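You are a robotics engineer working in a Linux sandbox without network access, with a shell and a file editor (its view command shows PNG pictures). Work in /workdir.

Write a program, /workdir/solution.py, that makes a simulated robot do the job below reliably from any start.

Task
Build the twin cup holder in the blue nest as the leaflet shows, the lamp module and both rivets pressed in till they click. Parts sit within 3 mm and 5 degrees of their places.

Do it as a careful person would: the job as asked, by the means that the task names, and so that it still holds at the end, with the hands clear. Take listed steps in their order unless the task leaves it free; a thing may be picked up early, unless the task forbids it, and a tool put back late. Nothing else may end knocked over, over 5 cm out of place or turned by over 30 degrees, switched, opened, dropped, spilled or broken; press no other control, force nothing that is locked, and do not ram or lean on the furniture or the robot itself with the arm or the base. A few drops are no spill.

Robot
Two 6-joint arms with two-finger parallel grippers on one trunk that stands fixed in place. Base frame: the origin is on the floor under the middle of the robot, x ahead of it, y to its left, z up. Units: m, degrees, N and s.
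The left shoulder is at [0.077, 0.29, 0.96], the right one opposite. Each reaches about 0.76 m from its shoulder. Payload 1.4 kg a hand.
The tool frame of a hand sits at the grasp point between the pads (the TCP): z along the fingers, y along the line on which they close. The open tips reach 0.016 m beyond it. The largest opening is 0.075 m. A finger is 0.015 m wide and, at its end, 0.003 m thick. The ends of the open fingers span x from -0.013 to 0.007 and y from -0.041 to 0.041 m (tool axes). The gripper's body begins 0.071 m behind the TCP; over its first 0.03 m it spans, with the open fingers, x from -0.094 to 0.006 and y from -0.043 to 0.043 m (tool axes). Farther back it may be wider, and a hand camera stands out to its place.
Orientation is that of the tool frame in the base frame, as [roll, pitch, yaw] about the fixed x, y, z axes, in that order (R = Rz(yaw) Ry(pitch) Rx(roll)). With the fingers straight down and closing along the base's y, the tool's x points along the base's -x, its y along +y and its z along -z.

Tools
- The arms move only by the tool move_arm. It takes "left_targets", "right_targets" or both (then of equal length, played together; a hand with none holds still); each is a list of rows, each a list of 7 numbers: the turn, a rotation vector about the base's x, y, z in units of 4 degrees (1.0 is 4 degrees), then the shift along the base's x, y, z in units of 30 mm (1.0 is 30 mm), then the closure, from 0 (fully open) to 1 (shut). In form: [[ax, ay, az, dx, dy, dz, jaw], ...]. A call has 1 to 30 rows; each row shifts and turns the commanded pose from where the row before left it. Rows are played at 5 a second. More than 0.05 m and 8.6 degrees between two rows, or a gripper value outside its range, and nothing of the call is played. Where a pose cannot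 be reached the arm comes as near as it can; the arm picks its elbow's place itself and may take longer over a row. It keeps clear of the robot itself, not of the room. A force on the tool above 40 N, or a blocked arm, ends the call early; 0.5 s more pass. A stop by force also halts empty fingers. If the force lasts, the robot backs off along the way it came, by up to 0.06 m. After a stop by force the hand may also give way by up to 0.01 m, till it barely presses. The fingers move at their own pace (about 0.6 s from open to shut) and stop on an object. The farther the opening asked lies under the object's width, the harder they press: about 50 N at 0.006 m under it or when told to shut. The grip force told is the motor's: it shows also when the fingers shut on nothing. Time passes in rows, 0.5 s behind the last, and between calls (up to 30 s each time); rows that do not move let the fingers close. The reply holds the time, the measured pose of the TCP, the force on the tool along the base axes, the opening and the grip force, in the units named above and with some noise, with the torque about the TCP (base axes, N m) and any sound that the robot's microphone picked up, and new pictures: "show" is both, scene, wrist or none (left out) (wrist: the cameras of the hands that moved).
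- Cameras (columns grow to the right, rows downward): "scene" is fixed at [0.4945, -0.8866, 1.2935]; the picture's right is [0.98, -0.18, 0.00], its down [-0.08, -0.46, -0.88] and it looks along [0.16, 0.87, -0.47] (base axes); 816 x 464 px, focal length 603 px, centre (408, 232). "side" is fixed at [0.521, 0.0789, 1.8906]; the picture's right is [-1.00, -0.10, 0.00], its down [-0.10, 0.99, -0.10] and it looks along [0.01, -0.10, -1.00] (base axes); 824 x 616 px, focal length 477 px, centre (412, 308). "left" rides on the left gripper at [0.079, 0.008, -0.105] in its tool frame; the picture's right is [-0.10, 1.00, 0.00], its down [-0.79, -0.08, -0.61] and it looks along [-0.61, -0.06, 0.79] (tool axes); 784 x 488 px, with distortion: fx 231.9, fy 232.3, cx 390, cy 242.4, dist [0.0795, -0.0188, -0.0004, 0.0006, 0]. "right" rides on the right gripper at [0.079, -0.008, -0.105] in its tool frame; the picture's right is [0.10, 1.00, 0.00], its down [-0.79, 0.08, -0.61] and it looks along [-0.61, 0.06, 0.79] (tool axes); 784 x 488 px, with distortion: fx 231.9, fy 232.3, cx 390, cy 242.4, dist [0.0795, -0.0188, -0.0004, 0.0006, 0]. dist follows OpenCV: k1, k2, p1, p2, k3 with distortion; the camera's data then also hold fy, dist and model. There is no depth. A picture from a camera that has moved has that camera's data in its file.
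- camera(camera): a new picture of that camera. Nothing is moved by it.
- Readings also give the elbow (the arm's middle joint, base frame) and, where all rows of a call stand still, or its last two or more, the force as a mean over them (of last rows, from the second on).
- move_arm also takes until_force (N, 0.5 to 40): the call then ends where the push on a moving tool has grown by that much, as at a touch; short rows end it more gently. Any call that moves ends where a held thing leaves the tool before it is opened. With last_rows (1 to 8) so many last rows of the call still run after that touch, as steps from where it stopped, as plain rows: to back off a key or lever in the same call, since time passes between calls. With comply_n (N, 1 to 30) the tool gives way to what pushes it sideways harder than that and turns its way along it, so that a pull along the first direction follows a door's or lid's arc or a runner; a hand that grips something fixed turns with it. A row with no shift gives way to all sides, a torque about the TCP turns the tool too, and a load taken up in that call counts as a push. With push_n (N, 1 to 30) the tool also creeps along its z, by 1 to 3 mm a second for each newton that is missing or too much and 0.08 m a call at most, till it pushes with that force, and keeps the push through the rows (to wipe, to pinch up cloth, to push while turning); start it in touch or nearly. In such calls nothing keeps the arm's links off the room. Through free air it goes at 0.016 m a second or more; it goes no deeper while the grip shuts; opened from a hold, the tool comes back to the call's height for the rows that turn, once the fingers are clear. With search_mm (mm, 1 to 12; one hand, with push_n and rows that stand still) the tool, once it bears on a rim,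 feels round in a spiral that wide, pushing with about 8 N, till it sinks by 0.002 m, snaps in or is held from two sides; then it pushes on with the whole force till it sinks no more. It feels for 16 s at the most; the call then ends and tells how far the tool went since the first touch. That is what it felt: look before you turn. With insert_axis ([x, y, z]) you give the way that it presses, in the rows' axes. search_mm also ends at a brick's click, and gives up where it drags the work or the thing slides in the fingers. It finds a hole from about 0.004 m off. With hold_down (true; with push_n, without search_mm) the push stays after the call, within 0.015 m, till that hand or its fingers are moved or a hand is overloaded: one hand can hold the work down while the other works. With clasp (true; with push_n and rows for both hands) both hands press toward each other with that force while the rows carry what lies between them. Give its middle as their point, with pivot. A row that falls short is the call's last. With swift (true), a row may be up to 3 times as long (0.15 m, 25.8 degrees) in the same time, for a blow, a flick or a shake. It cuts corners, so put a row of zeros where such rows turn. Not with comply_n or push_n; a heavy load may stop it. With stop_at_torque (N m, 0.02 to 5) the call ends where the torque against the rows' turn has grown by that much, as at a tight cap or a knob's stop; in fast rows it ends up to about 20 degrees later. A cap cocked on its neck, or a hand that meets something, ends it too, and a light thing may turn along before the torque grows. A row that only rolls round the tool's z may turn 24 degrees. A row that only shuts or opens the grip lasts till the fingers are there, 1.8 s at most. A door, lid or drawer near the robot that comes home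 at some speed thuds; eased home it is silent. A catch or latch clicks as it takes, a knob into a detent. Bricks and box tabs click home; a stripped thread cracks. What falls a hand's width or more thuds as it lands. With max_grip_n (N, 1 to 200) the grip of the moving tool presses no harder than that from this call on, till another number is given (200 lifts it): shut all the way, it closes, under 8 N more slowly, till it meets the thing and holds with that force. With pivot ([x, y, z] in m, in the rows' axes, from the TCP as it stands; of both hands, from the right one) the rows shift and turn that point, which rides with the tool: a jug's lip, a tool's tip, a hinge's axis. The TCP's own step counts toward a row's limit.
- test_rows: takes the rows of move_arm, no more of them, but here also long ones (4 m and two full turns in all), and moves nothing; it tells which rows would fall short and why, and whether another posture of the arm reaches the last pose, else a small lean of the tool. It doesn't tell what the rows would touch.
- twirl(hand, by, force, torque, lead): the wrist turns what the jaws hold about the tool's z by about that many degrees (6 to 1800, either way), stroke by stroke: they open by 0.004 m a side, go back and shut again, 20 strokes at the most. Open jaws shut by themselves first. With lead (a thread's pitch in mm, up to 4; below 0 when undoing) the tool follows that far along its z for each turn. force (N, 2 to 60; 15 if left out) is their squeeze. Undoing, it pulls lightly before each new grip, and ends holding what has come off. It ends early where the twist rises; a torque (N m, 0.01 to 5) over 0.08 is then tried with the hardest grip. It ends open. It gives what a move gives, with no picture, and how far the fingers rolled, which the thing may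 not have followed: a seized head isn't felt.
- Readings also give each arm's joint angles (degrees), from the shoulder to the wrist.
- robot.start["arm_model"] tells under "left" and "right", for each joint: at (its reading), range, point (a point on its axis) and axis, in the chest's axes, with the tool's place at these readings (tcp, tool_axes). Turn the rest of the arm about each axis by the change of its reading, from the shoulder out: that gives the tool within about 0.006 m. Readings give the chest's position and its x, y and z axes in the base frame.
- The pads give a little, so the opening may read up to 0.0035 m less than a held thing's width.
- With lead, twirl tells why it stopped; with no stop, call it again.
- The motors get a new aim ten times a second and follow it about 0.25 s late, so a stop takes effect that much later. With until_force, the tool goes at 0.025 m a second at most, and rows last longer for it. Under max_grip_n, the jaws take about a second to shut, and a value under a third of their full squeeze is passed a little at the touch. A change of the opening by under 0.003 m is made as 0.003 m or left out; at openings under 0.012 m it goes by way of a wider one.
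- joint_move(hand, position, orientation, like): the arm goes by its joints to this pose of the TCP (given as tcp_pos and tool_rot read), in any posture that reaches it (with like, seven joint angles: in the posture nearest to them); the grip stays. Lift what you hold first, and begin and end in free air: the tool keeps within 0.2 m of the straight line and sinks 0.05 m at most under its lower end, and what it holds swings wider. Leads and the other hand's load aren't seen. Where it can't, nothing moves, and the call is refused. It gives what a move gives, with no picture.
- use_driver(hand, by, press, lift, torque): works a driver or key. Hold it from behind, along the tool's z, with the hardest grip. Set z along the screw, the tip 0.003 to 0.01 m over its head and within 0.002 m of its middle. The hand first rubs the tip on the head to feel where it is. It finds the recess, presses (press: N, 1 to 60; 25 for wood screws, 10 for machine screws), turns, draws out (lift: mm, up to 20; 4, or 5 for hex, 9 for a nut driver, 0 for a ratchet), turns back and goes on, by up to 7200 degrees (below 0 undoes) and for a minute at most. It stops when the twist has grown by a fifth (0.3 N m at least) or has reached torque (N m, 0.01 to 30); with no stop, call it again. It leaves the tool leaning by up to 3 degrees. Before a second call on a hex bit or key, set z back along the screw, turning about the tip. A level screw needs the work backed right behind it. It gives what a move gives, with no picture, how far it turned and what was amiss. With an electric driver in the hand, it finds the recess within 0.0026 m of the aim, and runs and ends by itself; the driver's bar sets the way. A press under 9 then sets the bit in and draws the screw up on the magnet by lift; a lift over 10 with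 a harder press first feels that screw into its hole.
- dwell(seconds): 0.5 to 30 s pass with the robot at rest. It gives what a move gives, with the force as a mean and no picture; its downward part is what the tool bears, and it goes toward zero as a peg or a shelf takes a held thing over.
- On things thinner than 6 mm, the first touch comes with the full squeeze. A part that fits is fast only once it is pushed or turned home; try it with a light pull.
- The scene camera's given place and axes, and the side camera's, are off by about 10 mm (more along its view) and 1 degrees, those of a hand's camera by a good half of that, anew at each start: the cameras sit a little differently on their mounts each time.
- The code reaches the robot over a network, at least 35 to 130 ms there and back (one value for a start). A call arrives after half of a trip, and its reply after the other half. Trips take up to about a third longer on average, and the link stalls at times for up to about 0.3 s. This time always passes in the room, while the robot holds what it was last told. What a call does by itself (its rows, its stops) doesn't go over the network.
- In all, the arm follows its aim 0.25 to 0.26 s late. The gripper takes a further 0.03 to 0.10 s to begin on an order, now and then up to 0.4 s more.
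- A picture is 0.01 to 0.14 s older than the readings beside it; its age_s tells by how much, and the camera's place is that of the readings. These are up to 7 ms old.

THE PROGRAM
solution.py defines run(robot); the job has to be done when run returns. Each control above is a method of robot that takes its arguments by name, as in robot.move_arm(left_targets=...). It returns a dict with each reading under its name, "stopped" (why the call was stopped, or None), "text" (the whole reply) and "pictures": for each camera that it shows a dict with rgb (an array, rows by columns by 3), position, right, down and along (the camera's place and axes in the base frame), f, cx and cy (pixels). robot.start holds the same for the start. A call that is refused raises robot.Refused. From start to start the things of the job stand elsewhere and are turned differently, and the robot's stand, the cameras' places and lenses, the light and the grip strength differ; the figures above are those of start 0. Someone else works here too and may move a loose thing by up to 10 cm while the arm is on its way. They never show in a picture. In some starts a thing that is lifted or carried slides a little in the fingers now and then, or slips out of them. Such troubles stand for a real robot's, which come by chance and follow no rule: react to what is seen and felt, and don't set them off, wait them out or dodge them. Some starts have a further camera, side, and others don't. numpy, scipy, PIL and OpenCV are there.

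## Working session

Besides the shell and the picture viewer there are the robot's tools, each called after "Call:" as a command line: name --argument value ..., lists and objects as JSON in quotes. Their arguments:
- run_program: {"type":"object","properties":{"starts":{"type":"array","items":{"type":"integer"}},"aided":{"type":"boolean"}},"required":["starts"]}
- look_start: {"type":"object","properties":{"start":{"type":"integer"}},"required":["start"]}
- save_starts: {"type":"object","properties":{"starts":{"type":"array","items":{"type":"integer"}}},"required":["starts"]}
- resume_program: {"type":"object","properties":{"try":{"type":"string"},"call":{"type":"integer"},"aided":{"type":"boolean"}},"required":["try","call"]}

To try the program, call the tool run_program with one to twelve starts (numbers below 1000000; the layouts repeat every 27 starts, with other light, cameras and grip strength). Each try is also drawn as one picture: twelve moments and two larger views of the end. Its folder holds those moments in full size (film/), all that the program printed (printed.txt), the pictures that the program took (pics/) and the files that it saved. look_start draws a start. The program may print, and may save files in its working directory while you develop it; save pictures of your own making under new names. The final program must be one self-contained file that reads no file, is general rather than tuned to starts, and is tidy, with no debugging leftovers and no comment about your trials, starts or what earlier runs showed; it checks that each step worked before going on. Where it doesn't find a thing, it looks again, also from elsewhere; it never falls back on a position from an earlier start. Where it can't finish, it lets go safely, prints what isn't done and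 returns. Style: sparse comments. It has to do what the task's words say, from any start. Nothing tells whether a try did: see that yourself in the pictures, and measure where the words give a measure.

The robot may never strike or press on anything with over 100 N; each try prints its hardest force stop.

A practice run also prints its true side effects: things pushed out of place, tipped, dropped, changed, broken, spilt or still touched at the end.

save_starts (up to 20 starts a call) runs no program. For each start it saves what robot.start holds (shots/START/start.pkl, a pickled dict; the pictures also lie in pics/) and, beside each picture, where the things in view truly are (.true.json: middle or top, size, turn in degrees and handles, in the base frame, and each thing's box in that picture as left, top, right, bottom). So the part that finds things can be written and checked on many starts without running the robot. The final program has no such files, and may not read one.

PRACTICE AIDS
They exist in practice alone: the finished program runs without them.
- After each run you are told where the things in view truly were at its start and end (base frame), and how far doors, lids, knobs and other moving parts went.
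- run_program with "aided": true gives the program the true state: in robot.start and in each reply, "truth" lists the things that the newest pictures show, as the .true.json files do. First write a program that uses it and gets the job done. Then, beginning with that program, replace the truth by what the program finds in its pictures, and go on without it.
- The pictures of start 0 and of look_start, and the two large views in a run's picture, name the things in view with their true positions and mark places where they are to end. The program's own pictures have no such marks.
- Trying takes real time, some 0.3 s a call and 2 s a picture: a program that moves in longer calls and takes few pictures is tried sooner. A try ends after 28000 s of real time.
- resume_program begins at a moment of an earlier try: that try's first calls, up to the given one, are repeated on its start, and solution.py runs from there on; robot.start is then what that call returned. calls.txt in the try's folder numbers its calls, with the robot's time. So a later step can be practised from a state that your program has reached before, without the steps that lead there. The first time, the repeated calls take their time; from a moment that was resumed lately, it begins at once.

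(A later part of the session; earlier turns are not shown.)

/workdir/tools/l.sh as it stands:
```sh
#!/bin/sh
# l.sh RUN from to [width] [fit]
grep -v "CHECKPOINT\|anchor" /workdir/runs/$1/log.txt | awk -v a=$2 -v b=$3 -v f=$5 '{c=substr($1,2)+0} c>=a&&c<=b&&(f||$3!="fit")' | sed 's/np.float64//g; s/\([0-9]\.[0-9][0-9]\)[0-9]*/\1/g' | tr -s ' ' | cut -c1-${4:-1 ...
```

Call:
run_program --starts '[22,16,17,20,21,24,4,8,11,12,25,26]' --aided true

```text
start 22: the program ran to its end; ended at 718 s after 295 calls; force stops 0; side effects: none; picture: runs/028_start22/film.png
truly, at the start (base frame, m): assembly nest middle [0.641, 0.09, 0.749], turned -87.0 degrees; holder housing middle [0.685, 0.375, 0.798], turned -93.0 degrees; trim plate middle [0.677, -0.225, 0.773], turned -96.0 degrees; well mat middle [0.556, 0.469, 0.774], turned -93.0 degrees; light ring middle [0.55, 0.358, 0.773], turned -93.0 degrees; centring finger middle [0.464, 0.476, 0.774], turned -93.0 degrees; centring finger middle [0.461, 0.421, 0.774], turned -93.0 degrees; centring finger middle [0.458, 0.366, 0.774], turned -93.0 degrees; well mat middle [0.554, -0.124, 0.774], turned -96.0 degrees; light ring middle [0.542, -0.234, 0.773], turned -96.0 degrees; centring finger middle [0.462, -0.111, 0.774], turned -96.0 degrees; centring finger middle [0.456, -0.166, 0.774], turned -96.0 degrees; centring finger middle [0.45, -0.22, 0.774], turned -96.0 degrees; push rivet middle [0.546, 0.272, 0.758], turned -93.0 degrees; push rivet middle [0.532, -0.32, 0.758], turned -96.0 degrees; lamp module middle [0.449, -0.285, 0.761], turned -96.0 degrees
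truly, at the end (base frame, m): assembly nest middle [0.631, 0.1, 0.749], turned -87.0 degrees; holder housing middle [0.63, 0.1, 0.784], turned -87.0 degrees; trim plate middle [0.63, 0.1, 0.82], turned -87.0 degrees; well mat middle [0.625, 0.155, 0.764], turned -85.0 degrees; light ring middle [0.627, 0.153, 0.81], turned -87.0 degrees; centring finger middle [0.664, 0.136, 0.794], turned -117.0 degrees; centring finger middle [0.592, 0.132, 0.794], turned 123.0 degrees; centring finger middle [0.625, 0.197, 0.794], turned 3.0 degrees; well mat middle [0.631, 0.044, 0.764], turned -90.0 degrees; light ring middle [0.633, 0.046, 0.81], turned -130.0 degrees; centring finger middle [0.668, 0.067, 0.794], turned -57.0 degrees; centring finger middle [0.595, 0.064, 0.794], turned 63.0 degrees; centring finger middle [0.635, 0.002, 0.794], turned -177.0 degrees; push rivet middle [0.668, 0.102, 0.821], turned -117.0 degrees; push rivet middle [0.592, 0.098, 0.821], turned -42.0 degrees; lamp module middle [0.63, 0.1, 0.805], turned -87.0 degrees
The cup holder is built.

start 16: the program ran to its end; ended at 688 s after 303 calls; force stops 1, the hardest at 40 N; side effects: none; picture: runs/028_start16/film.png
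truly, at the start (base frame, m): assembly nest middle [0.647, -0.014, 0.749], turned -82.0 degrees; holder housing middle [0.675, 0.269, 0.798], turned -94.0 degrees; trim plate middle [0.707, -0.298, 0.773], turned -91.0 degrees; well mat middle [0.548, 0.365, 0.774], turned -94.0 degrees; light ring middle [0.54, 0.254, 0.773], turned -94.0 degrees; centring finger middle [0.456, 0.374, 0.774], turned -94.0 degrees; centring finger middle [0.452, 0.319, 0.774], turned -94.0 degrees; centring finger middle [0.448, 0.264, 0.774], turned -94.0 degrees; well mat middle [0.574, -0.208, 0.774], turned -91.0 degrees; light ring middle [0.572, -0.319, 0.773], turned -91.0 degrees; centring finger middle [0.482, -0.203, 0.774], turned -91.0 degrees; centring finger middle [0.481, -0.258, 0.774], turned -91.0 degrees; centring finger middle [0.48, -0.313, 0.774], turned -91.0 degrees; push rivet middle [0.534, 0.168, 0.758], turned -94.0 degrees; push rivet middle [0.571, -0.405, 0.758], turned -91.0 degrees; lamp module middle [0.485, -0.379, 0.761], turned -91.0 degrees
truly, at the end (base frame, m): assembly nest middle [0.644, 0.003, 0.749], turned -84.0 degrees; holder housing middle [0.644, 0.003, 0.784], turned -84.0 degrees; trim plate middle [0.643, 0.003, 0.82], turned -84.0 degrees; well mat middle [0.636, 0.058, 0.764], turned -83.0 degrees; light ring middle [0.637, 0.057, 0.81], turned -52.0 degrees; centring finger middle [0.676, 0.042, 0.794], turned -114.0 degrees; centring finger middle [0.603, 0.033, 0.794], turned 126.0 degrees; centring finger middle [0.632, 0.1, 0.794], turned 6.0 degrees; well mat middle [0.648, -0.052, 0.764], turned -85.0 degrees; light ring middle [0.649, -0.051, 0.81], turned -112.0 degrees; centring finger middle [0.684, -0.027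, 0.794], turned -54.0 degrees; centring finger middle [0.611, -0.035, 0.794], turned 66.0 degrees; centring finger middle [0.654, -0.094, 0.794], turned -174.0 degrees; push rivet middle [0.682, 0.007, 0.821], turned -129.0 degrees; push rivet middle [0.606, -0.001, 0.821], turned -83.0 degrees; lamp module middle [0.644, 0.003, 0.805], turned -83.0 degrees
The cup holder is built.

start 17: the program ran to its end; ended at 636 s after 269 calls; force stops 0; side effects: none; picture: runs/028_start17/film.png
truly, at the start (base frame, m): assembly nest middle [0.59, -0.01, 0.749], turned -90.0 degrees; holder housing middle [0.636, 0.266, 0.798], turned -91.0 degrees; trim plate middle [0.637, -0.301, 0.773], turned -94.0 degrees; well mat middle [0.504, 0.355, 0.774], turned -91.0 degrees; light ring middle [0.502, 0.244, 0.773], turned -91.0 degrees; centring finger middle [0.412, 0.36, 0.774], turned -91.0 degrees; centring finger middle [0.411, 0.305, 0.774], turned -91.0 degrees; centring finger middle [0.41, 0.25, 0.774], turned -91.0 degrees; well mat middle [0.509, -0.206, 0.774], turned -94.0 degrees; light ring middle [0.501, -0.316, 0.773], turned -94.0 degrees; centring finger middle [0.417, -0.196, 0.774], turned -94.0 degrees; centring finger middle [0.413, -0.251, 0.774], turned -94.0 degrees; centring finger middle [0.41, -0.306, 0.774], turned -94.0 degrees; push rivet middle [0.5, 0.158, 0.758], turned -91.0 degrees; push rivet middle [0.495, -0.402, 0.758], turned -94.0 degrees; lamp module middle [0.411, -0.371, 0.761], turned -94.0 degrees
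truly, at the end (base frame, m): assembly nest middle [0.583, -0.006, 0.749], turned -89.0 degrees; holder housing middle [0.583, -0.006, 0.784], turned -89.0 degrees; trim plate middle [0.582, -0.006, 0.82], turned -89.0 degrees; well mat middle [0.58, 0.05, 0.764], turned -88.0 degrees; light ring middle [0.581, 0.049, 0.81], turned -57.0 degrees; centring finger middle [0.618, 0.029, 0.794], turned -119.0 degrees; centring finger middle [0.545, 0.028, 0.794], turned 121.0 degrees; centring finger middle [0.581, 0.092, 0.794], turned 1.0 degrees; well mat middle [0.582, -0.061, 0.764], turned -91.0 degrees; light ring middle [0.583, -0.06, 0.81], turned -57.0 degrees; centring finger middle [0.619, -0.04, 0.794], turned -59.0 degrees; centring finger middle [0.546, -0.041, 0.794], turned 61.0 degrees; centring finger middle [0.583, -0.104, 0.794], turned -179.0 degrees; push rivet middle [0.621, -0.005, 0.821], turned -134.0 degrees; push rivet middle [0.545, -0.006, 0.821], turned -89.0 degrees; lamp module middle [0.582, -0.006, 0.805], turned -89.0 degrees
The cup holder is built.

start 20: the program ran to its end; ended at 677 s after 280 calls; force stops 0; side effects: none; picture: runs/028_start20/film.png
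truly, at the start (base frame, m): assembly nest middle [0.59, -0.06, 0.749], turned -90.0 degrees; holder housing middle [0.64, 0.217, 0.798], turned -89.0 degrees; trim plate middle [0.648, -0.337, 0.773], turned -87.0 degrees; well mat middle [0.504, 0.302, 0.774], turned -89.0 degrees; light ring middle [0.506, 0.191, 0.773], turned -89.0 degrees; centring finger middle [0.412, 0.303, 0.774], turned -89.0 degrees; centring finger middle [0.413, 0.248, 0.774], turned -89.0 degrees; centring finger middle [0.414, 0.193, 0.774], turned -89.0 degrees; well mat middle [0.51, -0.257, 0.774], turned -87.0 degrees; light ring middle [0.516, -0.368, 0.773], turned -87.0 degrees; centring finger middle [0.418, -0.259, 0.774], turned -87.0 degrees; centring finger middle [0.421, -0.314, 0.774], turned -87.0 degrees; centring finger middle [0.424, -0.369, 0.774], turned -87.0 degrees; push rivet middle [0.508, 0.105, 0.758], turned -89.0 degrees; push rivet middle [0.52, -0.454, 0.758], turned -87.0 degrees; lamp module middle [0.433, -0.434, 0.761], turned -87.0 degrees
truly, at the end (base frame, m): assembly nest middle [0.591, -0.062, 0.749], turned -90.0 degrees; holder housing middle [0.59, -0.062, 0.784], turned -90.0 degrees; trim plate middle [0.59, -0.061, 0.82], turned -90.0 degrees; well mat middle [0.588, -0.006, 0.764], turned -86.0 degrees; light ring middle [0.589, -0.007, 0.81], turned -60.0 degrees; centring finger middle [0.626, -0.027, 0.794], turned -120.0 degrees; centring finger middle [0.553, -0.028, 0.794], turned 120.0 degrees; centring finger middle [0.589, 0.036, 0.794], turned 0.0 degrees; well mat middle [0.588, -0.117, 0.764], turned -90.0 degrees; light ring middle [0.59, -0.116, 0.81], turned -3.0 degrees; centring finger middle [0.626, -0.096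, 0.794], turned -60.0 degrees; centring finger middle [0.553, -0.096, 0.794], turned 60.0 degrees; centring finger middle [0.59, -0.159, 0.794], turned -180.0 degrees; push rivet middle [0.628, -0.061, 0.821], turned -134.0 degrees; push rivet middle [0.552, -0.062, 0.821], turned -75.0 degrees; lamp module middle [0.59, -0.062, 0.805], turned -90.0 degrees
The cup holder is built.

start 21: the program ran to its end; ended at 704 s after 291 calls; force stops 0; side effects: none; picture: runs/028_start21/film.png
truly, at the start (base frame, m): assembly nest middle [0.625, 0.0, 0.749], turned -96.0 degrees; holder housing middle [0.634, 0.31, 0.798], turned -91.0 degrees; trim plate middle [0.636, -0.305, 0.773], turned -94.0 degrees; well mat middle [0.502, 0.399, 0.774], turned -91.0 degrees; light ring middle [0.5, 0.288, 0.773], turned -91.0 degrees; centring finger middle [0.409, 0.404, 0.774], turned -91.0 degrees; centring finger middle [0.408, 0.349, 0.774], turned -91.0 degrees; centring finger middle [0.407, 0.294, 0.774], turned -91.0 degrees; well mat middle [0.509, -0.209, 0.774], turned -94.0 degrees; light ring middle [0.501, -0.32, 0.773], turned -94.0 degrees; centring finger middle [0.417, -0.2, 0.774], turned -94.0 degrees; centring finger middle [0.413, -0.255, 0.774], turned -94.0 degrees; centring finger middle [0.409, -0.31, 0.774], turned -94.0 degrees; push rivet middle [0.498, 0.202, 0.758], turned -91.0 degrees; push rivet middle [0.495, -0.406, 0.758], turned -94.0 degrees; lamp module middle [0.411, -0.375, 0.761], turned -94.0 degrees
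truly, at the end (base frame, m): assembly nest middle [0.699, 0.036, 0.749], turned -74.0 degrees; holder housing middle [0.698, 0.036, 0.784], turned -74.0 degrees; trim plate middle [0.698, 0.036, 0.82], turned -73.0 degrees; well mat middle [0.681, 0.089, 0.764], turned -72.0 degrees; light ring middle [0.683, 0.088, 0.81], turned -40.0 degrees; centring finger middle [0.723, 0.079, 0.794], turned -104.0 degrees; centring finger middle [0.653, 0.059, 0.794], turned 136.0 degrees; centring finger middle [0.67, 0.13, 0.794], turned 16.0 degrees; well mat middle [0.712, -0.018, 0.764], turned -75.0 degrees; light ring middle [0.714, -0.017, 0.81], turned -43.0 degrees; centring finger middle [0.743, 0.013, 0.794], turned -44.0 degrees; centring finger middle [0.673, -0.007, 0.794], turned 76.0 degrees; centring finger middle [0.726, -0.058, 0.794], turned -164.0 degrees; push rivet middle [0.735, 0.047, 0.821], turned -104.0 degrees; push rivet middle [0.662, 0.025, 0.821], turned -29.0 degrees; lamp module middle [0.698, 0.036, 0.805], turned -73.0 degrees
Not done: the nest is not back in its place

start 24: the program ran to its end; ended at 660 s after 283 calls; force stops 0; side effects: none; picture: runs/028_start24/film.png
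truly, at the start (base frame, m): assembly nest middle [0.644, 0.092, 0.749], turned -93.0 degrees; holder housing middle [0.692, 0.374, 0.798], turned -91.0 degrees; trim plate middle [0.684, -0.211, 0.773], turned -94.0 degrees; well mat middle [0.56, 0.464, 0.774], turned -91.0 degrees; light ring middle [0.558, 0.353, 0.773], turned -91.0 degrees; centring finger middle [0.468, 0.469, 0.774], turned -91.0 degrees; centring finger middle [0.467, 0.414, 0.774], turned -91.0 degrees; centring finger middle [0.465, 0.359, 0.774], turned -91.0 degrees; well mat middle [0.557, -0.114, 0.774], turned -94.0 degrees; light ring middle [0.549, -0.225, 0.773], turned -94.0 degrees; centring finger middle [0.466, -0.104, 0.774], turned -94.0 degrees; centring finger middle [0.461, -0.159, 0.774], turned -94.0 degrees; centring finger middle [0.457, -0.214, 0.774], turned -94.0 degrees; push rivet middle [0.556, 0.267, 0.758], turned -91.0 degrees; push rivet middle [0.542, -0.311, 0.758], turned -94.0 degrees; lamp module middle [0.458, -0.279, 0.761], turned -94.0 degrees
truly, at the end (base frame, m): assembly nest middle [0.644, 0.087, 0.749], turned -94.0 degrees; holder housing middle [0.643, 0.086, 0.784], turned -94.0 degrees; trim plate middle [0.642, 0.086, 0.82], turned -94.0 degrees; well mat middle [0.645, 0.142, 0.764], turned -92.0 degrees; light ring middle [0.646, 0.139, 0.81], turned -94.0 degrees; centring finger middle [0.681, 0.119, 0.794], turned -124.0 degrees; centring finger middle [0.608, 0.123, 0.794], turned 116.0 degrees; centring finger middle [0.649, 0.184, 0.794], turned -4.0 degrees; well mat middle [0.638, 0.031, 0.764], turned -96.0 degrees; light ring middle [0.639, 0.032, 0.81], turned -65.0 degrees; centring finger middle [0.604, 0.054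, 0.794], turned 56.0 degrees; centring finger middle [0.677, 0.05, 0.794], turned -64.0 degrees; centring finger middle [0.636, -0.011, 0.794], turned 176.0 degrees; push rivet middle [0.681, 0.084, 0.821], turned -124.0 degrees; push rivet middle [0.605, 0.089, 0.821], turned -49.0 degrees; lamp module middle [0.643, 0.086, 0.805], turned -93.0 degrees
The cup holder is built.

start 4: the program ran to its end; ended at 910 s after 386 calls; force stops 1, the hardest at 40 N; side effects: none; picture: runs/028_start4/film.png
truly, at the start (base frame, m): assembly nest middle [0.616, 0.005, 0.749], turned -98.0 degrees; holder housing middle [0.64, 0.299, 0.798], turned -88.0 degrees; trim plate middle [0.636, -0.322, 0.773], turned -94.0 degrees; well mat middle [0.503, 0.381, 0.774], turned -88.0 degrees; light ring middle [0.507, 0.27, 0.773], turned -88.0 degrees; centring finger middle [0.411, 0.38, 0.774], turned -88.0 degrees; centring finger middle [0.413, 0.325, 0.774], turned -88.0 degrees; centring finger middle [0.415, 0.27, 0.774], turned -88.0 degrees; well mat middle [0.508, -0.226, 0.774], turned -94.0 degrees; light ring middle [0.5, -0.337, 0.773], turned -94.0 degrees; centring finger middle [0.416, -0.217, 0.774], turned -94.0 degrees; centring finger middle [0.412, -0.272, 0.774], turned -94.0 degrees; centring finger middle [0.409, -0.327, 0.774], turned -94.0 degrees; push rivet middle [0.511, 0.184, 0.758], turned -88.0 degrees; push rivet middle [0.495, -0.423, 0.758], turned -94.0 degrees; lamp module middle [0.411, -0.392, 0.761], turned -94.0 degrees
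truly, at the end (base frame, m): assembly nest middle [0.605, -0.027, 0.749], turned -98.0 degrees; holder housing middle [0.605, -0.027, 0.784], turned -98.0 degrees; trim plate middle [0.604, -0.027, 0.82], turned -98.0 degrees; well mat middle [0.611, 0.029, 0.764], turned -97.0 degrees; light ring middle [0.612, 0.028, 0.81], turned -67.0 degrees; centring finger middle [0.645, 0.003, 0.794], turned -128.0 degrees; centring finger middle [0.573, 0.013, 0.794], turned 112.0 degrees; centring finger middle [0.618, 0.07, 0.794], turned -8.0 degrees; well mat middle [0.595, -0.081, 0.764], turned -99.0 degrees; light ring middle [0.596, -0.081, 0.81], turned -67.0 degrees; centring finger middle [0.635, -0.066, 0.794], turned -68.0 degrees; centring finger middle [0.563, -0.056, 0.794], turned 52.0 degrees; centring finger middle [0.59, -0.123, 0.794], turned 172.0 degrees; push rivet middle [0.567, -0.021, 0.821], turned -159.0 degrees; push rivet middle [0.155, 0.151, 0.052], turned 76.0 degrees; lamp module middle [0.605, -0.027, 0.805], turned -98.0 degrees
The cup holder is built.

start 8: the program ran to its end; ended at 741 s after 303 calls; force stops 0; side effects: none; picture: runs/028_start8/film.png
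truly, at the start (base frame, m): assembly nest middle [0.64, 0.09, 0.749], turned -90.0 degrees; holder housing middle [0.681, 0.369, 0.798], turned -88.0 degrees; trim plate middle [0.681, -0.203, 0.773], turned -84.0 degrees; well mat middle [0.545, 0.452, 0.774], turned -88.0 degrees; light ring middle [0.548, 0.341, 0.773], turned -88.0 degrees; centring finger middle [0.452, 0.451, 0.774], turned -88.0 degrees; centring finger middle [0.454, 0.396, 0.774], turned -88.0 degrees; centring finger middle [0.456, 0.342, 0.774], turned -88.0 degrees; well mat middle [0.539, -0.131, 0.774], turned -84.0 degrees; light ring middle [0.55, -0.241, 0.773], turned -84.0 degrees; centring finger middle [0.447, -0.137, 0.774], turned -84.0 degrees; centring finger middle [0.453, -0.192, 0.774], turned -84.0 degrees; centring finger middle [0.458, -0.247, 0.774], turned -84.0 degrees; push rivet middle [0.551, 0.255, 0.758], turned -88.0 degrees; push rivet middle [0.559, -0.327, 0.758], turned -84.0 degrees; lamp module middle [0.471, -0.311, 0.761], turned -84.0 degrees
truly, at the end (base frame, m): assembly nest middle [0.632, 0.067, 0.749], turned -91.0 degrees; holder housing middle [0.632, 0.067, 0.784], turned -91.0 degrees; trim plate middle [0.631, 0.067, 0.82], turned -91.0 degrees; well mat middle [0.631, 0.123, 0.764], turned -90.0 degrees; light ring middle [0.632, 0.12, 0.81], turned -71.0 degrees; centring finger middle [0.668, 0.101, 0.794], turned -121.0 degrees; centring finger middle [0.595, 0.102, 0.794], turned 119.0 degrees; centring finger middle [0.633, 0.165, 0.794], turned -1.0 degrees; well mat middle [0.628, 0.012, 0.764], turned -93.0 degrees; light ring middle [0.63, 0.014, 0.81], turned -31.0 degrees; centring finger middle [0.667, 0.032, 0.794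], turned -61.0 degrees; centring finger middle [0.594, 0.034, 0.794], turned 59.0 degrees; centring finger middle [0.629, -0.031, 0.794], turned 179.0 degrees; push rivet middle [0.67, 0.066, 0.821], turned -122.0 degrees; push rivet middle [0.594, 0.068, 0.821], turned -46.0 degrees; lamp module middle [0.631, 0.067, 0.805], turned -91.0 degrees
The cup holder is built.

start 11: the program ran to its end; ended at 650 s after 271 calls; force stops 0; side effects: none; picture: runs/028_start11/film.png
truly, at the start (base frame, m): assembly nest middle [0.534, -0.016, 0.749], turned -99.0 degrees; holder housing middle [0.576, 0.273, 0.798], turned -98.0 degrees; trim plate middle [0.597, -0.303, 0.773], turned -89.0 degrees; well mat middle [0.456, 0.379, 0.774], turned -98.0 degrees; light ring middle [0.44, 0.269, 0.773], turned -98.0 degrees; centring finger middle [0.365, 0.395, 0.774], turned -98.0 degrees; centring finger middle [0.358, 0.341, 0.774], turned -98.0 degrees; centring finger middle [0.35, 0.286, 0.774], turned -98.0 degrees; well mat middle [0.461, -0.219, 0.774], turned -89.0 degrees; light ring middle [0.463, -0.33, 0.773], turned -89.0 degrees; centring finger middle [0.369, -0.218, 0.774], turned -89.0 degrees; centring finger middle [0.37, -0.273, 0.774], turned -89.0 degrees; centring finger middle [0.371, -0.328, 0.774], turned -89.0 degrees; push rivet middle [0.428, 0.184, 0.758], turned -98.0 degrees; push rivet middle [0.465, -0.416, 0.758], turned -89.0 degrees; lamp module middle [0.379, -0.393, 0.761], turned -89.0 degrees
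truly, at the end (base frame, m): assembly nest middle [0.518, -0.007, 0.749], turned -97.0 degrees; holder housing middle [0.518, -0.007, 0.784], turned -97.0 degrees; trim plate middle [0.517, -0.007, 0.82], turned -97.0 degrees; well mat middle [0.522, 0.049, 0.764], turned -96.0 degrees; light ring middle [0.523, 0.047, 0.81], turned -65.0 degrees; centring finger middle [0.557, 0.023, 0.794], turned -127.0 degrees; centring finger middle [0.485, 0.031, 0.794], turned 113.0 degrees; centring finger middle [0.529, 0.09, 0.794], turned -7.0 degrees; well mat middle [0.509, -0.062, 0.764], turned -97.0 degrees; light ring middle [0.51, -0.061, 0.81], turned -6.0 degrees; centring finger middle [0.549, -0.046, 0.794], turned -67.0 degrees; centring finger middle [0.477, -0.037, 0.794], turned 53.0 degrees; centring finger middle [0.505, -0.104, 0.794], turned 173.0 degrees; push rivet middle [0.555, -0.011, 0.821], turned -127.0 degrees; push rivet middle [0.48, -0.002, 0.821], turned -96.0 degrees; lamp module middle [0.518, -0.007, 0.805], turned -97.0 degrees
The cup holder is built.

start 12: the program ran to its end; ended at 668 s after 280 calls; force stops 0; side effects: none; picture: runs/028_start12/film.png
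truly, at the start (base frame, m): assembly nest middle [0.692, 0.096, 0.749], turned -82.0 degrees; holder housing middle [0.685, 0.409, 0.798], turned -86.0 degrees; trim plate middle [0.69, -0.215, 0.773], turned -95.0 degrees; well mat middle [0.545, 0.485, 0.774], turned -86.0 degrees; light ring middle [0.553, 0.375, 0.773], turned -86.0 degrees; centring finger middle [0.453, 0.481, 0.774], turned -86.0 degrees; centring finger middle [0.457, 0.427, 0.774], turned -86.0 degrees; centring finger middle [0.461, 0.372, 0.774], turned -86.0 degrees; well mat middle [0.565, -0.116, 0.774], turned -95.0 degrees; light ring middle [0.555, -0.227, 0.773], turned -95.0 degrees; centring finger middle [0.473, -0.105, 0.774], turned -95.0 degrees; centring finger middle [0.468, -0.16, 0.774], turned -95.0 degrees; centring finger middle [0.463, -0.215, 0.774], turned -95.0 degrees; push rivet middle [0.56, 0.289, 0.758], turned -86.0 degrees; push rivet middle [0.547, -0.313, 0.758], turned -95.0 degrees; lamp module middle [0.464, -0.28, 0.761], turned -95.0 degrees
truly, at the end (base frame, m): assembly nest middle [0.685, 0.108, 0.749], turned -83.0 degrees; holder housing middle [0.684, 0.107, 0.784], turned -83.0 degrees; trim plate middle [0.683, 0.107, 0.82], turned -83.0 degrees; well mat middle [0.676, 0.163, 0.764], turned -83.0 degrees; light ring middle [0.677, 0.16, 0.81], turned -83.0 degrees; centring finger middle [0.716, 0.146, 0.794], turned -113.0 degrees; centring finger middle [0.643, 0.137, 0.794], turned 127.0 degrees; centring finger middle [0.672, 0.205, 0.794], turned 7.0 degrees; well mat middle [0.689, 0.052, 0.764], turned -86.0 degrees; light ring middle [0.69, 0.053, 0.81], turned 7.0 degrees; centring finger middle [0.651, 0.069, 0.794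], turned 67.0 degrees; centring finger middle [0.724, 0.077, 0.794], turned -53.0 degrees; centring finger middle [0.695, 0.01, 0.794], turned -173.0 degrees; push rivet middle [0.722, 0.112, 0.821], turned -113.0 degrees; push rivet middle [0.646, 0.103, 0.821], turned -38.0 degrees; lamp module middle [0.684, 0.107, 0.805], turned -84.0 degrees
The cup holder is built.

start 25: the program ran to its end; ended at 655 s after 274 calls; force stops 1, the hardest at 40 N; side effects: none; picture: runs/028_start25/film.png
truly, at the start (base frame, m): assembly nest middle [0.64, 0.029, 0.749], turned -89.0 degrees; holder housing middle [0.677, 0.334, 0.798], turned -89.0 degrees; trim plate middle [0.679, -0.247, 0.773], turned -87.0 degrees; well mat middle [0.541, 0.418, 0.774], turned -89.0 degrees; light ring middle [0.543, 0.307, 0.773], turned -89.0 degrees; centring finger middle [0.448, 0.419, 0.774], turned -89.0 degrees; centring finger middle [0.45, 0.364, 0.774], turned -89.0 degrees; centring finger middle [0.451, 0.309, 0.774], turned -89.0 degrees; well mat middle [0.541, -0.166, 0.774], turned -87.0 degrees; light ring middle [0.546, -0.277, 0.773], turned -87.0 degrees; centring finger middle [0.449, -0.168, 0.774], turned -87.0 degrees; centring finger middle [0.451, -0.223, 0.774], turned -87.0 degrees; centring finger middle [0.454, -0.278, 0.774], turned -87.0 degrees; push rivet middle [0.545, 0.221, 0.758], turned -89.0 degrees; push rivet middle [0.551, -0.363, 0.758], turned -87.0 degrees; lamp module middle [0.464, -0.342, 0.761], turned -87.0 degrees
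truly, at the end (base frame, m): assembly nest middle [0.639, 0.046, 0.749], turned -89.0 degrees; holder housing middle [0.638, 0.046, 0.784], turned -89.0 degrees; trim plate middle [0.637, 0.046, 0.82], turned -89.0 degrees; well mat middle [0.635, 0.102, 0.764], turned -88.0 degrees; light ring middle [0.637, 0.099, 0.81], turned -89.0 degrees; centring finger middle [0.674, 0.081, 0.794], turned -119.0 degrees; centring finger middle [0.601, 0.08, 0.794], turned 121.0 degrees; centring finger middle [0.636, 0.144, 0.794], turned 1.0 degrees; well mat middle [0.637, -0.009, 0.764], turned -92.0 degrees; light ring middle [0.638, -0.008, 0.81], turned -3.0 degrees; centring finger middle [0.674, 0.012, 0.794], turned -59.0 degrees; centring finger middle [0.601, 0.012, 0.794], turned 61.0 degrees; centring finger middle [0.638, -0.052, 0.794], turned -179.0 degrees; push rivet middle [0.676, 0.047, 0.821], turned -119.0 degrees; push rivet middle [0.6, 0.046, 0.821], turned -44.0 degrees; lamp module middle [0.638, 0.046, 0.805], turned -89.0 degrees
The cup holder is built.

start 26: the program ran to its end; ended at 718 s after 300 calls; force stops 0; side effects: none; picture: runs/028_start26/film.png
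truly, at the start (base frame, m): assembly nest middle [0.64, 0.14, 0.749], turned -90.0 degrees; holder housing middle [0.685, 0.42, 0.798], turned -91.0 degrees; trim plate middle [0.686, -0.142, 0.773], turned -92.0 degrees; well mat middle [0.552, 0.51, 0.774], turned -91.0 degrees; light ring middle [0.55, 0.399, 0.773], turned -91.0 degrees; centring finger middle [0.46, 0.515, 0.774], turned -91.0 degrees; centring finger middle [0.459, 0.46, 0.774], turned -91.0 degrees; centring finger middle [0.458, 0.405, 0.774], turned -91.0 degrees; well mat middle [0.556, -0.049, 0.774], turned -92.0 degrees; light ring middle [0.551, -0.16, 0.773], turned -92.0 degrees; centring finger middle [0.464, -0.042, 0.774], turned -92.0 degrees; centring finger middle [0.462, -0.097, 0.774], turned -92.0 degrees; centring finger middle [0.459, -0.152, 0.774], turned -92.0 degrees; push rivet middle [0.549, 0.313, 0.758], turned -91.0 degrees; push rivet middle [0.548, -0.246, 0.758], turned -92.0 degrees; lamp module middle [0.463, -0.217, 0.761], turned -92.0 degrees
truly, at the end (base frame, m): assembly nest middle [0.721, 0.126, 0.749], turned -99.0 degrees; holder housing middle [0.721, 0.126, 0.784], turned -99.0 degrees; trim plate middle [0.72, 0.126, 0.82], turned -99.0 degrees; well mat middle [0.727, 0.181, 0.764], turned -95.0 degrees; light ring middle [0.728, 0.18, 0.81], turned -114.0 degrees; centring finger middle [0.761, 0.155, 0.794], turned -129.0 degrees; centring finger middle [0.689, 0.165, 0.794], turned 111.0 degrees; centring finger middle [0.735, 0.223, 0.794], turned -9.0 degrees; well mat middle [0.711, 0.071, 0.764], turned -104.0 degrees; light ring middle [0.712, 0.072, 0.81], turned -67.0 degrees; centring finger middle [0.751, 0.086, 0.794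], turned -69.0 degrees; centring finger middle [0.678, 0.097, 0.794], turned 51.0 degrees; centring finger middle [0.705, 0.029, 0.794], turned 171.0 degrees; push rivet middle [0.758, 0.12, 0.821], turned -85.0 degrees; push rivet middle [0.683, 0.132, 0.821], turned -54.0 degrees; lamp module middle [0.72, 0.126, 0.805], turned -99.0 degrees
The cup holder is built.
```

```bash
cd /workdir && python3 tools/sm.py '028*' 30; grep -c snap runs/028*/log.txt
```

```text
028_start11 53:matR:grip(-0.3,0.4,-0°)err[ 2.  -0.8  1.5  0. ] 66:fingerL:grip(0.1,0.2,0°)err[-2.4  0.5  0.9  1. ] 105:fingerR:grip(0.2,0.1,-0°)err[ 3.1 -0.4  0.1  1. ]
028_start12 199:plateR:grip(3.3,4.0,0°)err[0.3 0.5 0.1 0. ]
028_start16 57:matR:grip(-0.5,0.8,-0°)err[-2.5 -0.2  1.2  1. ] 158:lampR:STOP(hand): the force on the tool p)
028_start17 42:matL:grip(-0.3,1.1,1°)err[-2.8  0.3  0.8  1. ] 71:fingerL:grip(-0.4,0.0,-1°)err[-2.9 -0.   0.   1. ] 99:fingerL:grip(0.3,0.3,-1°)err[-2.   0.5  1.9  1. ] 113:fingerR:grip(0.1,0.1,1°)err[ 2.9 -0.3  0.2  1. ] 232:rivetR:grip(-0.1,0.3,-0°)err[-1.7 -0.4  2.5  1. ]
028_start20 52:matR:LOST mat 55:matR:NOTE seek mat 113.73823937439376 0.969517885333313
028_start21 9:nest:NOTE jump [ 53.66  25.11 -50.02  -1.85   0.96   1. 9:nest:LOST nest 111:fingerL:grip(0.3,-0.4,-2°)err[-1.7  0.3  2.2  2. ] 164:lampR:grip(0.2,-0.0,1°)err[-1.5  0.3  2.4  0. ] 290:rivetR:GIVEUP GiveUp('the nest is not back in its place')
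028_start22 9:nest:NOTE jump [16.18 19.78 -8.64 -1.69  0.07 -2.58] 100:fingerL:grip(-0.1,0.0,0°)err[-1.3  1.   2.1  1. ] 202:ringR:try2 208:ringR:try3
028_start24 72:fingerL:grip(0.1,0.3,1°)err[ 2.1 -1.1  1.4  1. ] 193:ringR:try2 197:ringR:try3
028_start25 47:matL:grip(-0.7,0.4,-0°)err[-2.8  0.5  1.1  0. ] 74:fingerL:grip(-0.2,-0.1,0°)err[-5.2 -0.6  0.5  1. ] 86:fingerL:grip(0.2,-0.2,-0°)err[-1.5 -2.2 -0.1  1. ] 98:fingerL:grip(0.3,0.3,-1°)err[-2.3  1.5  1.2  1. ] 111:fingerR:grip(0.2,0.1,-0°)err[ 4.  -0.1  0.5  1. ] 160:lampR:STOP(hand): the force on the tool p) 229:rivetR:grip(-0.1,0.0,-0°)err[-2.  -2.1  1.5  1. ]
028_start26 10:nest:LOST nest 160:lampR:STOP(hand): the arm was blocked (ha) 212:rivetL:grip(0.1,0.6,-1°)err[-0.8 -1.   2.3  0. ] 238:rivetR:STOP(hand): the arm was blocked; th)
028_start4 27:housingL:BLOCKED 226:rivetR:grip(0.9,2.4,-1°)err[ 1.7 -0.1  1.5 16. ] 236:rivetR:try2 241:rivetR:try3 246:rivetR:try4 251:rivetR:try5 258:rivetR:try6 258:rivetR:NOTE put back rivet 265:rivetR:try7 271:rivetR:try8 276:rivetR:try9 281:rivetR:try10 286:rivetR:try11 291:rivetR:try12 297:rivetR:LOST rivet 300:rivetR:NOTE seek rivet 27.287035938067316 0.7738804723711 308:rivetR:grip(-0.5,-0.1,0°)err[ -0.9  -0.2  19.  179. ] 321:rivetR:NOTE tamp rivet 326:rivetR:BLOCKED 328:rivetR:STOP(hand): the force on the tool p) 329:rivetR:heard: thud'] 329:rivetR:NOTE tamp rivet 330:rivetR:LOST rivet 333:rivetR:NOTE seek rivet 32.939215564821176 0.6217768220822 335:rivetR:LOST rivet 338:rivetR:NOTE seek rivet 36.606876571173586 0.5170830392988 346:rivetR:heard: pop']
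028_start8 134:fingerR:grip(-0.2,0.2,-1°)err[-2.3 -0.6  1.4  2. ] 205:rivetL:grip(-0.9,-0.3,-1°)err[-2.5  0.2  1.5  1. ] 224:rivetR:grip(-0.2,-0.0,-2°)err[-2.5 -1.   0.7  1. ]
runs/028_start11/log.txt:3
runs/028_start12/log.txt:3
runs/028_start16/log.txt:3
runs/028_start17/log.txt:3
runs/028_start20/log.txt:3
runs/028_start21/log.txt:3
runs/028_start22/log.txt:3
runs/028_start24/log.txt:3
runs/028_start25/log.txt:3
runs/028_start26/log.txt:3
runs/028_start4/log.txt:3
runs/028_start8/log.txt:3
```

```bash
cd /workdir && tools/l.sh 028_start4 217 262 210
```

```text
[219 530s] fetch miss 32.84 [ 0.25 0.72 0.4 -0.6 0.53 0.52]
[220 532s] fetch miss 1.89 [ 0.35 0.88 0.36 -0.51 0.7 0.54]
[221 534s] at part [-0.65 0.21 -0.47 -0.15 -0.42 0.11]
[222 535s] gap 14.39
[224 544s] place miss 1.07 [-1.08 0. 22.82 -0.1 -0.32 -0.21] [ 0.39 0.23 0.38 -0.59 0.72 0.53] grip [ 1.01 -0.09 2.17 0.07 -0.9 -0.02] ERR [ 1.8 -0.4 1.4 16. ]
[225 547s] place miss 1.31 [ 0.01 1.32 26.31 0.19 -0.61 0.15] [ 0.28 0.49 0.49 -0.68 0.68 0.52] grip [ 0.98 -0.08 2.27 0.04 -1.2 -0.02] ERR [ 1.7 -0.7 0.9 16. ]
[226 550s] place miss 1.45 [ 0.95 0.72 25.79 0.25 -0.67 -0.19] [ 0.27 0.75 0.46 -0.62 0.6 0.42] grip [ 0.92 -0.08 2.36 0.03 -1.45 -0.02] ERR [ 1.7 -0.1 1.5 16. ]
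[227 553s] place miss 0.49 [-0.29 -0.28 22.93 0.1 -0.42 0.07] [ 0.27 0.88 0.23 -0.46 0.59 0.45] grip [ 0.89 -0.07 2.43 0.02 -1.71 -0.03] ERR [ 1. -0.1 1.3 16. ]
[228 555s] plunged [-0.51 0.07 15.26 -0.17 -0.02 -0.17]
[229 559s] shaken [-1.25 0.35 16.11 0.03 0.08 0.05]
[230 559s] seen [-1.21 0.09 16.04 0.06 -0.49 0.13] ERR [ 1. -0.5 1.2 15. ]
[232 566s] place miss 1.16 [ 0.53 1.01 25.72 0. -0.27 0.02] [ 0.2 0.79 0.22 -0.37 0.48 0.38] grip [ 0.8 -0.06 2.58 -0.05 -2.36 -0.03] ERR [ 1.2 -0.4 1.5 15. ]
[233 569s] place miss 0.46 [ 0.18 -0.24 21.94 0.19 -0.05 0.13] [ 0.24 0.85 0.03 -0.16 0.54 0.47] grip [ 0.81 -0.06 2.58 -0.06 -2.39 -0.03] ERR [ 1.6 -0.2 1.3 15. ]
[234 571s] plunged [ 0.84 0.47 15.22 0.08 -0.46 -0.08]
[235 575s] shaken [ 0.31 0.77 16.08 -0.01 -0.04 0.2 ]
[236 576s] seen [-0.04 0.61 16.34 -0.07 -0.13 0.12] ERR [ 1.8 -0. 0.9 15. ]
[238 582s] place miss 0.72 [-0.84 0.44 24.7 -0.1 -0.25 0.2 ] [ 0.25 0.27 0.53 -0.48 0.45 0.46] grip [ 0.85 -0.06 2.54 -0.07 -2.5 -0.04] ERR [ 1.6 0.2 1.5 15. ]
[239 584s] plunged [-0.56 1.31 14.82 0.29 -0.48 0.04]
[240 588s] shaken [-0.04 0.29 16.01 0.2 -0.27 0.03]
[241 588s] seen [-1.08 1.05 16.26 0.26 0.13 0.2 ] ERR [ 1.9 -0.5 1. 15. ]
[243 595s] place miss 0.62 [ 1.62 0.38 24.26 0.19 -0.27 0.01] [ 0.31 0.21 0.43 -0.37 0.63 0.41] grip [ 0.93 -0.06 2.4 -0.12 -2.14 -0.05] ERR [ 1.1 0.2 1. 15. ]
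[244 597s] plunged [ 2.41 1.51 15.7 0.38 -0.48 0.04]
[245 601s] shaken [ 3.04 -0.46 16.21 0.19 -0.27 0.01]
[246 602s] seen [ 2.25 0.86 16.7 0.22 -0.27 0.17] ERR [ 1.5 -0.3 1.5 16. ]
[248 608s] place miss 0.73 [ 0.43 1.78 25.81 0.05 -0.25 -0.08] [ 0.17 0.06 0.51 -0.42 0.43 0.33] grip [ 0.93 -0.06 2.42 -0.11 -2.19 -0.06] ERR [ 1.3 -0.2 1.4 15. ]
[249 610s] plunged [ 0.42 1.97 15.45 0.24 -0.45 -0.06]
[250 614s] shaken [ 0.34 0.88 16.23 0.24 -0.25 0.14]
[251 615s] seen [-0.09 1.53 16.49 0.21 -0.27 0.15] ERR [ 1.9 -0.9 0.7 16. ]
[253 622s] place miss 1.16 [ 0.9 -1.55 25.98 0.08 -0.3 0.07] [ 0.31 -0.02 0.55 -0.46 0.62 0.53] grip [ 0.93 -0.06 2.44 -0.1 -2.35 -0.08] ERR [ 1.8 -0.8 1.3 16. ]
[254 624s] place miss 2.79 [ 1.98 0.3 27.41 0.16 -0.71 -0.24] [ 0.23 0.15 1.13 -0.69 0.38 0.28] grip [ 0.91 -0.06 2.46 -0.09 -2.42 -0.09] ERR [ 1.7 -0.7 0.8 16. ]
[255 627s] place miss 1.08 [-0.89 -1.91 23.55 0.09 0.06 0.14] [ 0.26 0.27 0.96 -0.65 0.45 0.37] grip [ 0.88 -0.05 2.48 -0.09 -2.48 -0.09] ERR [ 1.6 -0.5 1.7 15. ]
[256 629s] plunged [-0.3 -0.61 15.6 0.19 -0.14 0.15]
[257 633s] shaken [-0.42 -1.75 16.17 0.38 -0.15 0.07]
[258 634s] seen [-1.1 -0.21 16.11 0.53 -0.47 0.21] ERR [ 1.8 -0.2 1.1 15. ]
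[258 634s] NOTE put back rivet
[261 644s] place miss 1.76 [ 1.19 1.14 24.1 -0.04 -0.49 0.12] [ 0.14 0.49 0.84 -0.53 0.45 0.28] grip [ 0.87 -0.05 2.55 -0.09 -3. -0.1 ] ERR [nan nan nan 15.]
[262 647s] place miss 0.64 [ 0.5 0.19 24.76 0.18 -0.28 0.04] [ 0.16 0.61 0.86 -0.58 0.57 0.32] grip [ 0.89 -0.05 2.55 -0.08 -3.08 -0.11] ERR [nan nan nan 15.]
```

```bash
cd /workdir && tools/l.sh 028_start4 292 352 170 | grep -v "place miss\|fetch miss"
```

```text
[294 726s] INSTALL rivet right 1.25 (0, 0, 2, 0, 16) 10 0.0 0.0
[297 733s] LOST rivet
[300 738s] NOTE seek rivet 27.28 0.77 [-28.37 0.86 -16.69 0.27 -0.68 0.02] ERR [ -5.3 -0.4 19.3 180. ]
[300 738s] INSTALL rivet right 1.25 (0, 0, 2, 0, 16) 10 0.0 0.0
[305 749s] at part [ 0.09 0.53 0.11 -0.13 0.24 -0.06]
[306 750s] gap 14.39
[309 763s] plunged [-1.07 0.57 -0.61 -0.08 0.25 0. ]
[310 764s] seen [-1.24 0.7 -0.51 -0.11 0.45 0.02] ERR [ -0.9 -0.2 18.7 180. ]
[311 766s] press 7 [2.2 3.1 7.5] [ 0.03 2. 1.52 -0.1 0.5 -0.22] [ 0.75 -0.57 1.36 0.23 0.46 0.06]
[312 767s] press 13 [-2.2 -1.6 11.4] [-0.04 3.79 2.41 0.19 0.71 -0.21] [ 1.43 -0.58 2.34 0.31 0.46 -0.04]
[313 768s] press 18 [ 1.2 1.2 17. ] [-0.07 5.35 3.1 0.47 0.94 -0.16] [ 1.93 -0.59 2.86 0.29 0.46 -0.14]
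[314 769s] press 22 [ 2. 1.9 20.8] [-0.09 6.47 3.75 0.57 1.11 -0.19] [ 2.49 -0.8 3.77 0.39 0.57 -0.14]
[315 770s] press 26 [ 1.1 0.4 24.1] [-0.13 7.64 4.12 0.7 1.19 -0.27] [ 4.2 -1.83 5.38 0.68 0.78 -0.15]
[316 772s] press 30 [ 0.4 0.1 28.3] [ 0.01 8.69 4.79 0.79 1.44 -0.17] [ 4.34 -2.93 6.77 0.77 0.99 -0.15]
[317 773s] press 34 [ 0.7 0. 30. ] [-0.06 9.41 5.48 0.84 1.58 -0.2 ] [ 6.37 -3.46 10.25 1.14 1.4 -0.26]
[321 779s] RESULT rivet [-1.14 0.64 -1.01 0.04 0.4 0.04] 32.35 0.89
[321 779s] NOTE tamp rivet
[326 793s] BLOCKED
[328 797s] STOPPED stopped in row 2 (right hand): the force on the tool passed its limit at 40 N (the readings are from after the stop); the commanded pose is now the mea
[328 797s] TEXT ['stopped in row 2 (right hand): the force on the tool passed its limit at 40 N (the readings are from after the stop); the commanded pose is now the meas
[329 798s] TEXT ['heard: thud']
[329 798s] NOTE tamp rivet
[330 800s] LOST rivet
[333 806s] NOTE seek rivet 32.93 0.62 [62.4 -0.98 10.71 -0.42 -0.58 0.06] ERR [ 9.5 2.3 -7.6 0. ]
[333 806s] INSTALL rivet right 2.37 (0, 0, 2, 0, 16) 19 29.99 0.0
[335 812s] LOST rivet
[338 817s] NOTE seek rivet 36.60 0.51 [ 0.96 0.92 -0.32 -0.04 0.07 0.42] ERR [ 8.8 1.7 -7.3 0. ]
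[338 817s] INSTALL rivet right 2.41 (0, 0, 2, 0, 16) 19 0.0 0.0
[344 832s] at part [ 0.02 0.68 -0.12 -0.06 -0.15 0.34]
[345 833s] gap 14.39
[346 838s] TEXT ['heard: pop']
[348 843s] plunged [ 0.7 1.16 1.04 -0.05 -0.49 -0.02]
[349 844s] seen [ 0.06 1.25 0.88 -0.03 -0.38 -0.05] ERR [-0.2 -0.6 1.4 1. ]
[350 846s] press 7 [-1.1 -1.7 6.7] [ 0. 2.17 1.56 1.13 -0.33 -0.21] [-0.24 -0.14 0.03 0.1 -0.07 -0.06]
[351 847s] press 13 [ 2.5 2.2 13. ] [-0.1 3.94 2.53 2.32 -0.65 -0.25] [ 0.78 0.06 0.95 0.17 -0.07 -0.16]
[352 848s] TEXT ['heard: snap']
[352 848s] press 18 [ 0.4 0.7 16.3] [ 0.04 5.36 3.28 3.39 -0.8 -0.05] [ 1.11 -1.15 2.62 0.24 0.04 -0.25]
```

```bash
cd /workdir && tools/l.sh 028_start16 153 162 190; echo; tools/l.sh 028_start25 157 163 190; echo; tools/l.sh 028_start26 157 163 190; echo;  tools/l.sh 028_start26 233 241 190; echo; tools/l.sh 028_start4 20 30 190
```

```text
[153 371s] plunged [-0.02 0.3 3.92 0.18 -0.23 -0.19]
[154 375s] shaken [ 0.61 -0.9 4.11 0.19 -0.03 -0.09]
[155 376s] seen [ 0.24 0.13 4.88 0.22 -0.23 -0.1 ] ERR [ 0.7 -0.1 1.1 0. ]
[156 378s] press 7 [0.2 0.4 9.1] [ 0.05 2.96 1.42 0.1 0.12 -0.16] [-1.43 -0.65 -3.76 -0.12 -0.22 0.04]
[157 379s] press 13 [-3.8 -2.9 12.6] [-0.08 4.8 2.31 0.67 0.13 -0.23] [ 0.15 -0.34 -1.67 0.05 -0.1 -0.05]
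[158 380s] STOPPED stopped in row 3 (right hand): the force on the tool passed its limit at 40 N (the readings are from after the stop); the commanded pose is now the measured one
[158 380s] TEXT ['heard: snap', 'stopped in row 3 (right hand): the force on the tool passed its limit at 40 N (the readings are from after the stop); the commanded pose is now the measured 
[158 380s] press 18 [4.5 4. 2. ] [0. 0. 0. 0. 0. 0.] [ 0.03 0.55 -0.3 -0.15 -0.12 -0.05]
[162 387s] RESULT lamp [ 0.09 0.18 -0.17 0.01 -0.25 -0.03] 64.16 0.86
[162 387s] INSTALL ring left 1.25 (0, 40.8, 1, 0, 3.7) 10 0.0 29.99

[157 391s] seen [ 0.09 0.29 8.31 -0.14 -0.14 0.13] ERR [-0.3 -0.3 0.7 1. ]
[158 393s] press 7 [-6.1 -4.7 6.1] [ 0.11 2.48 1.94 0.55 -0.19 -0.05] [-1.21 -0.79 -2.9 0.01 0.16 -0.07]
[159 394s] press 13 [ 0.4 0.3 12.5] [-0.06 4.3 3.18 1.65 -0.59 -0.08] [ 0.47 0.03 -1.2 0.15 0.26 -0.25]
[160 396s] STOPPED stopped in row 3 (right hand): the force on the tool passed its limit at 40 N (the readings are from after the stop); the commanded pose is now the measured one
[160 396s] TEXT ['heard: snap', 'stopped in row 3 (right hand): the force on the tool passed its limit at 40 N (the readings are from after the stop); the commanded pose is now the measured 
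[160 396s] press 18 [0.8 0.3 1.2] [0. 0. 0. 0. 0. 0.] [-0.79 0.28 -0.2 0.08 -0.04 -0.17]

[157 400s] seen [ 0.53 -0.02 7.81 0.27 -0.19 0.05] ERR [-0.5 -0. 1.2 0. ]
[158 402s] press 7 [-3.2 -2.8 8.4] [-0.01 3.7 1.68 4.23 2.19 -0.26] [-2.19 -0.02 -3.03 0.13 0.23 0.03]
[159 403s] press 13 [ 0.4 0.4 13.7] [ 0.03 5.83 3.45 7.51 4.28 -0.06] [ 1.35 0.64 -2.01 -0.14 0.73 0.25]
[160 404s] STOPPED stopped in row 3 (right hand): the arm was blocked (hand on something outside); the commanded pose is now the measured one
[160 404s] TEXT ['heard: snap', 'stopped in row 3 (right hand): the arm was blocked (hand on something outside); the commanded pose is now the measured one']
[160 404s] press 18 [ 0.7 -0.2 1.5] [0. 0. 0. 0. 0. 0.] [-0.74 -0.91 -0.78 -0.13 -0.26 -0.1 ]

[233 589s] plunged [ 1.04 0.62 2.53 -0.02 -0.01 -0.03]
[234 593s] shaken [-0.03 0.26 1.24 -0.11 -0.02 0.22]
[235 594s] seen [ 0.05 0.24 1.22 -0.1 -0.28 0.15] ERR [ 0.1 -0.3 1.2 0. ]
[236 596s] press 7 [3. 3.2 7.4] [ 0.03 3.19 1.07 4.69 -0.37 -0.08] [ 0.4 -0.67 -0.6 0. -0.19 -0.19]
[237 597s] press 13 [-1.7 -0.9 12.4] [ 0.01 5.08 3.37 6.97 -0.62 0.02] [ 3.13 -0.87 0.13 0.12 0.71 -0.37]
[238 598s] STOPPED stopped in row 3 (right hand): the arm was blocked; the commanded pose is now the measured one
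[238 598s] TEXT ['heard: snap', 'stopped in row 3 (right hand): the arm was blocked; the commanded pose is now the measured one']
[238 598s] press 18 [-0.1 -0.3 0.3] [0. 0. 0. 0. 0. 0.] [-1.76 -0.11 0.23 0.05 -0.29 -0.27]

[21 42s] nest at [444.86 -12.7 740. 0. 0. 0.11]
[21 42s] INSTALL housing left 3.94 (0, 0, 38, 0, 37) 31 0.0 0.0
[23 48s] fetch miss 29.29 [ 0.19 0.37 0.49 -0.62 0.35 0.42]
[24 51s] fetch miss 4.25 [ 0.32 0.16 0.34 -0.62 0.51 0.33]
[25 54s] fetch miss 5.05 [ 0.42 -0.2 0.11 -0.38 0.43 0.41]
[26 56s] fetch miss 2.29 [ 0.3 -0.05 0. -0.35 0.36 0.4 ]
[27 59s] fetch miss 10.72 [ 0.3 0.49 0.78 -0.98 0.47 0.42]
[27 59s] BLOCKED
[30 63s] INSTALL housing left 3.87 (0, 0, 38, 0, 37) 31 0.0 0.0
```

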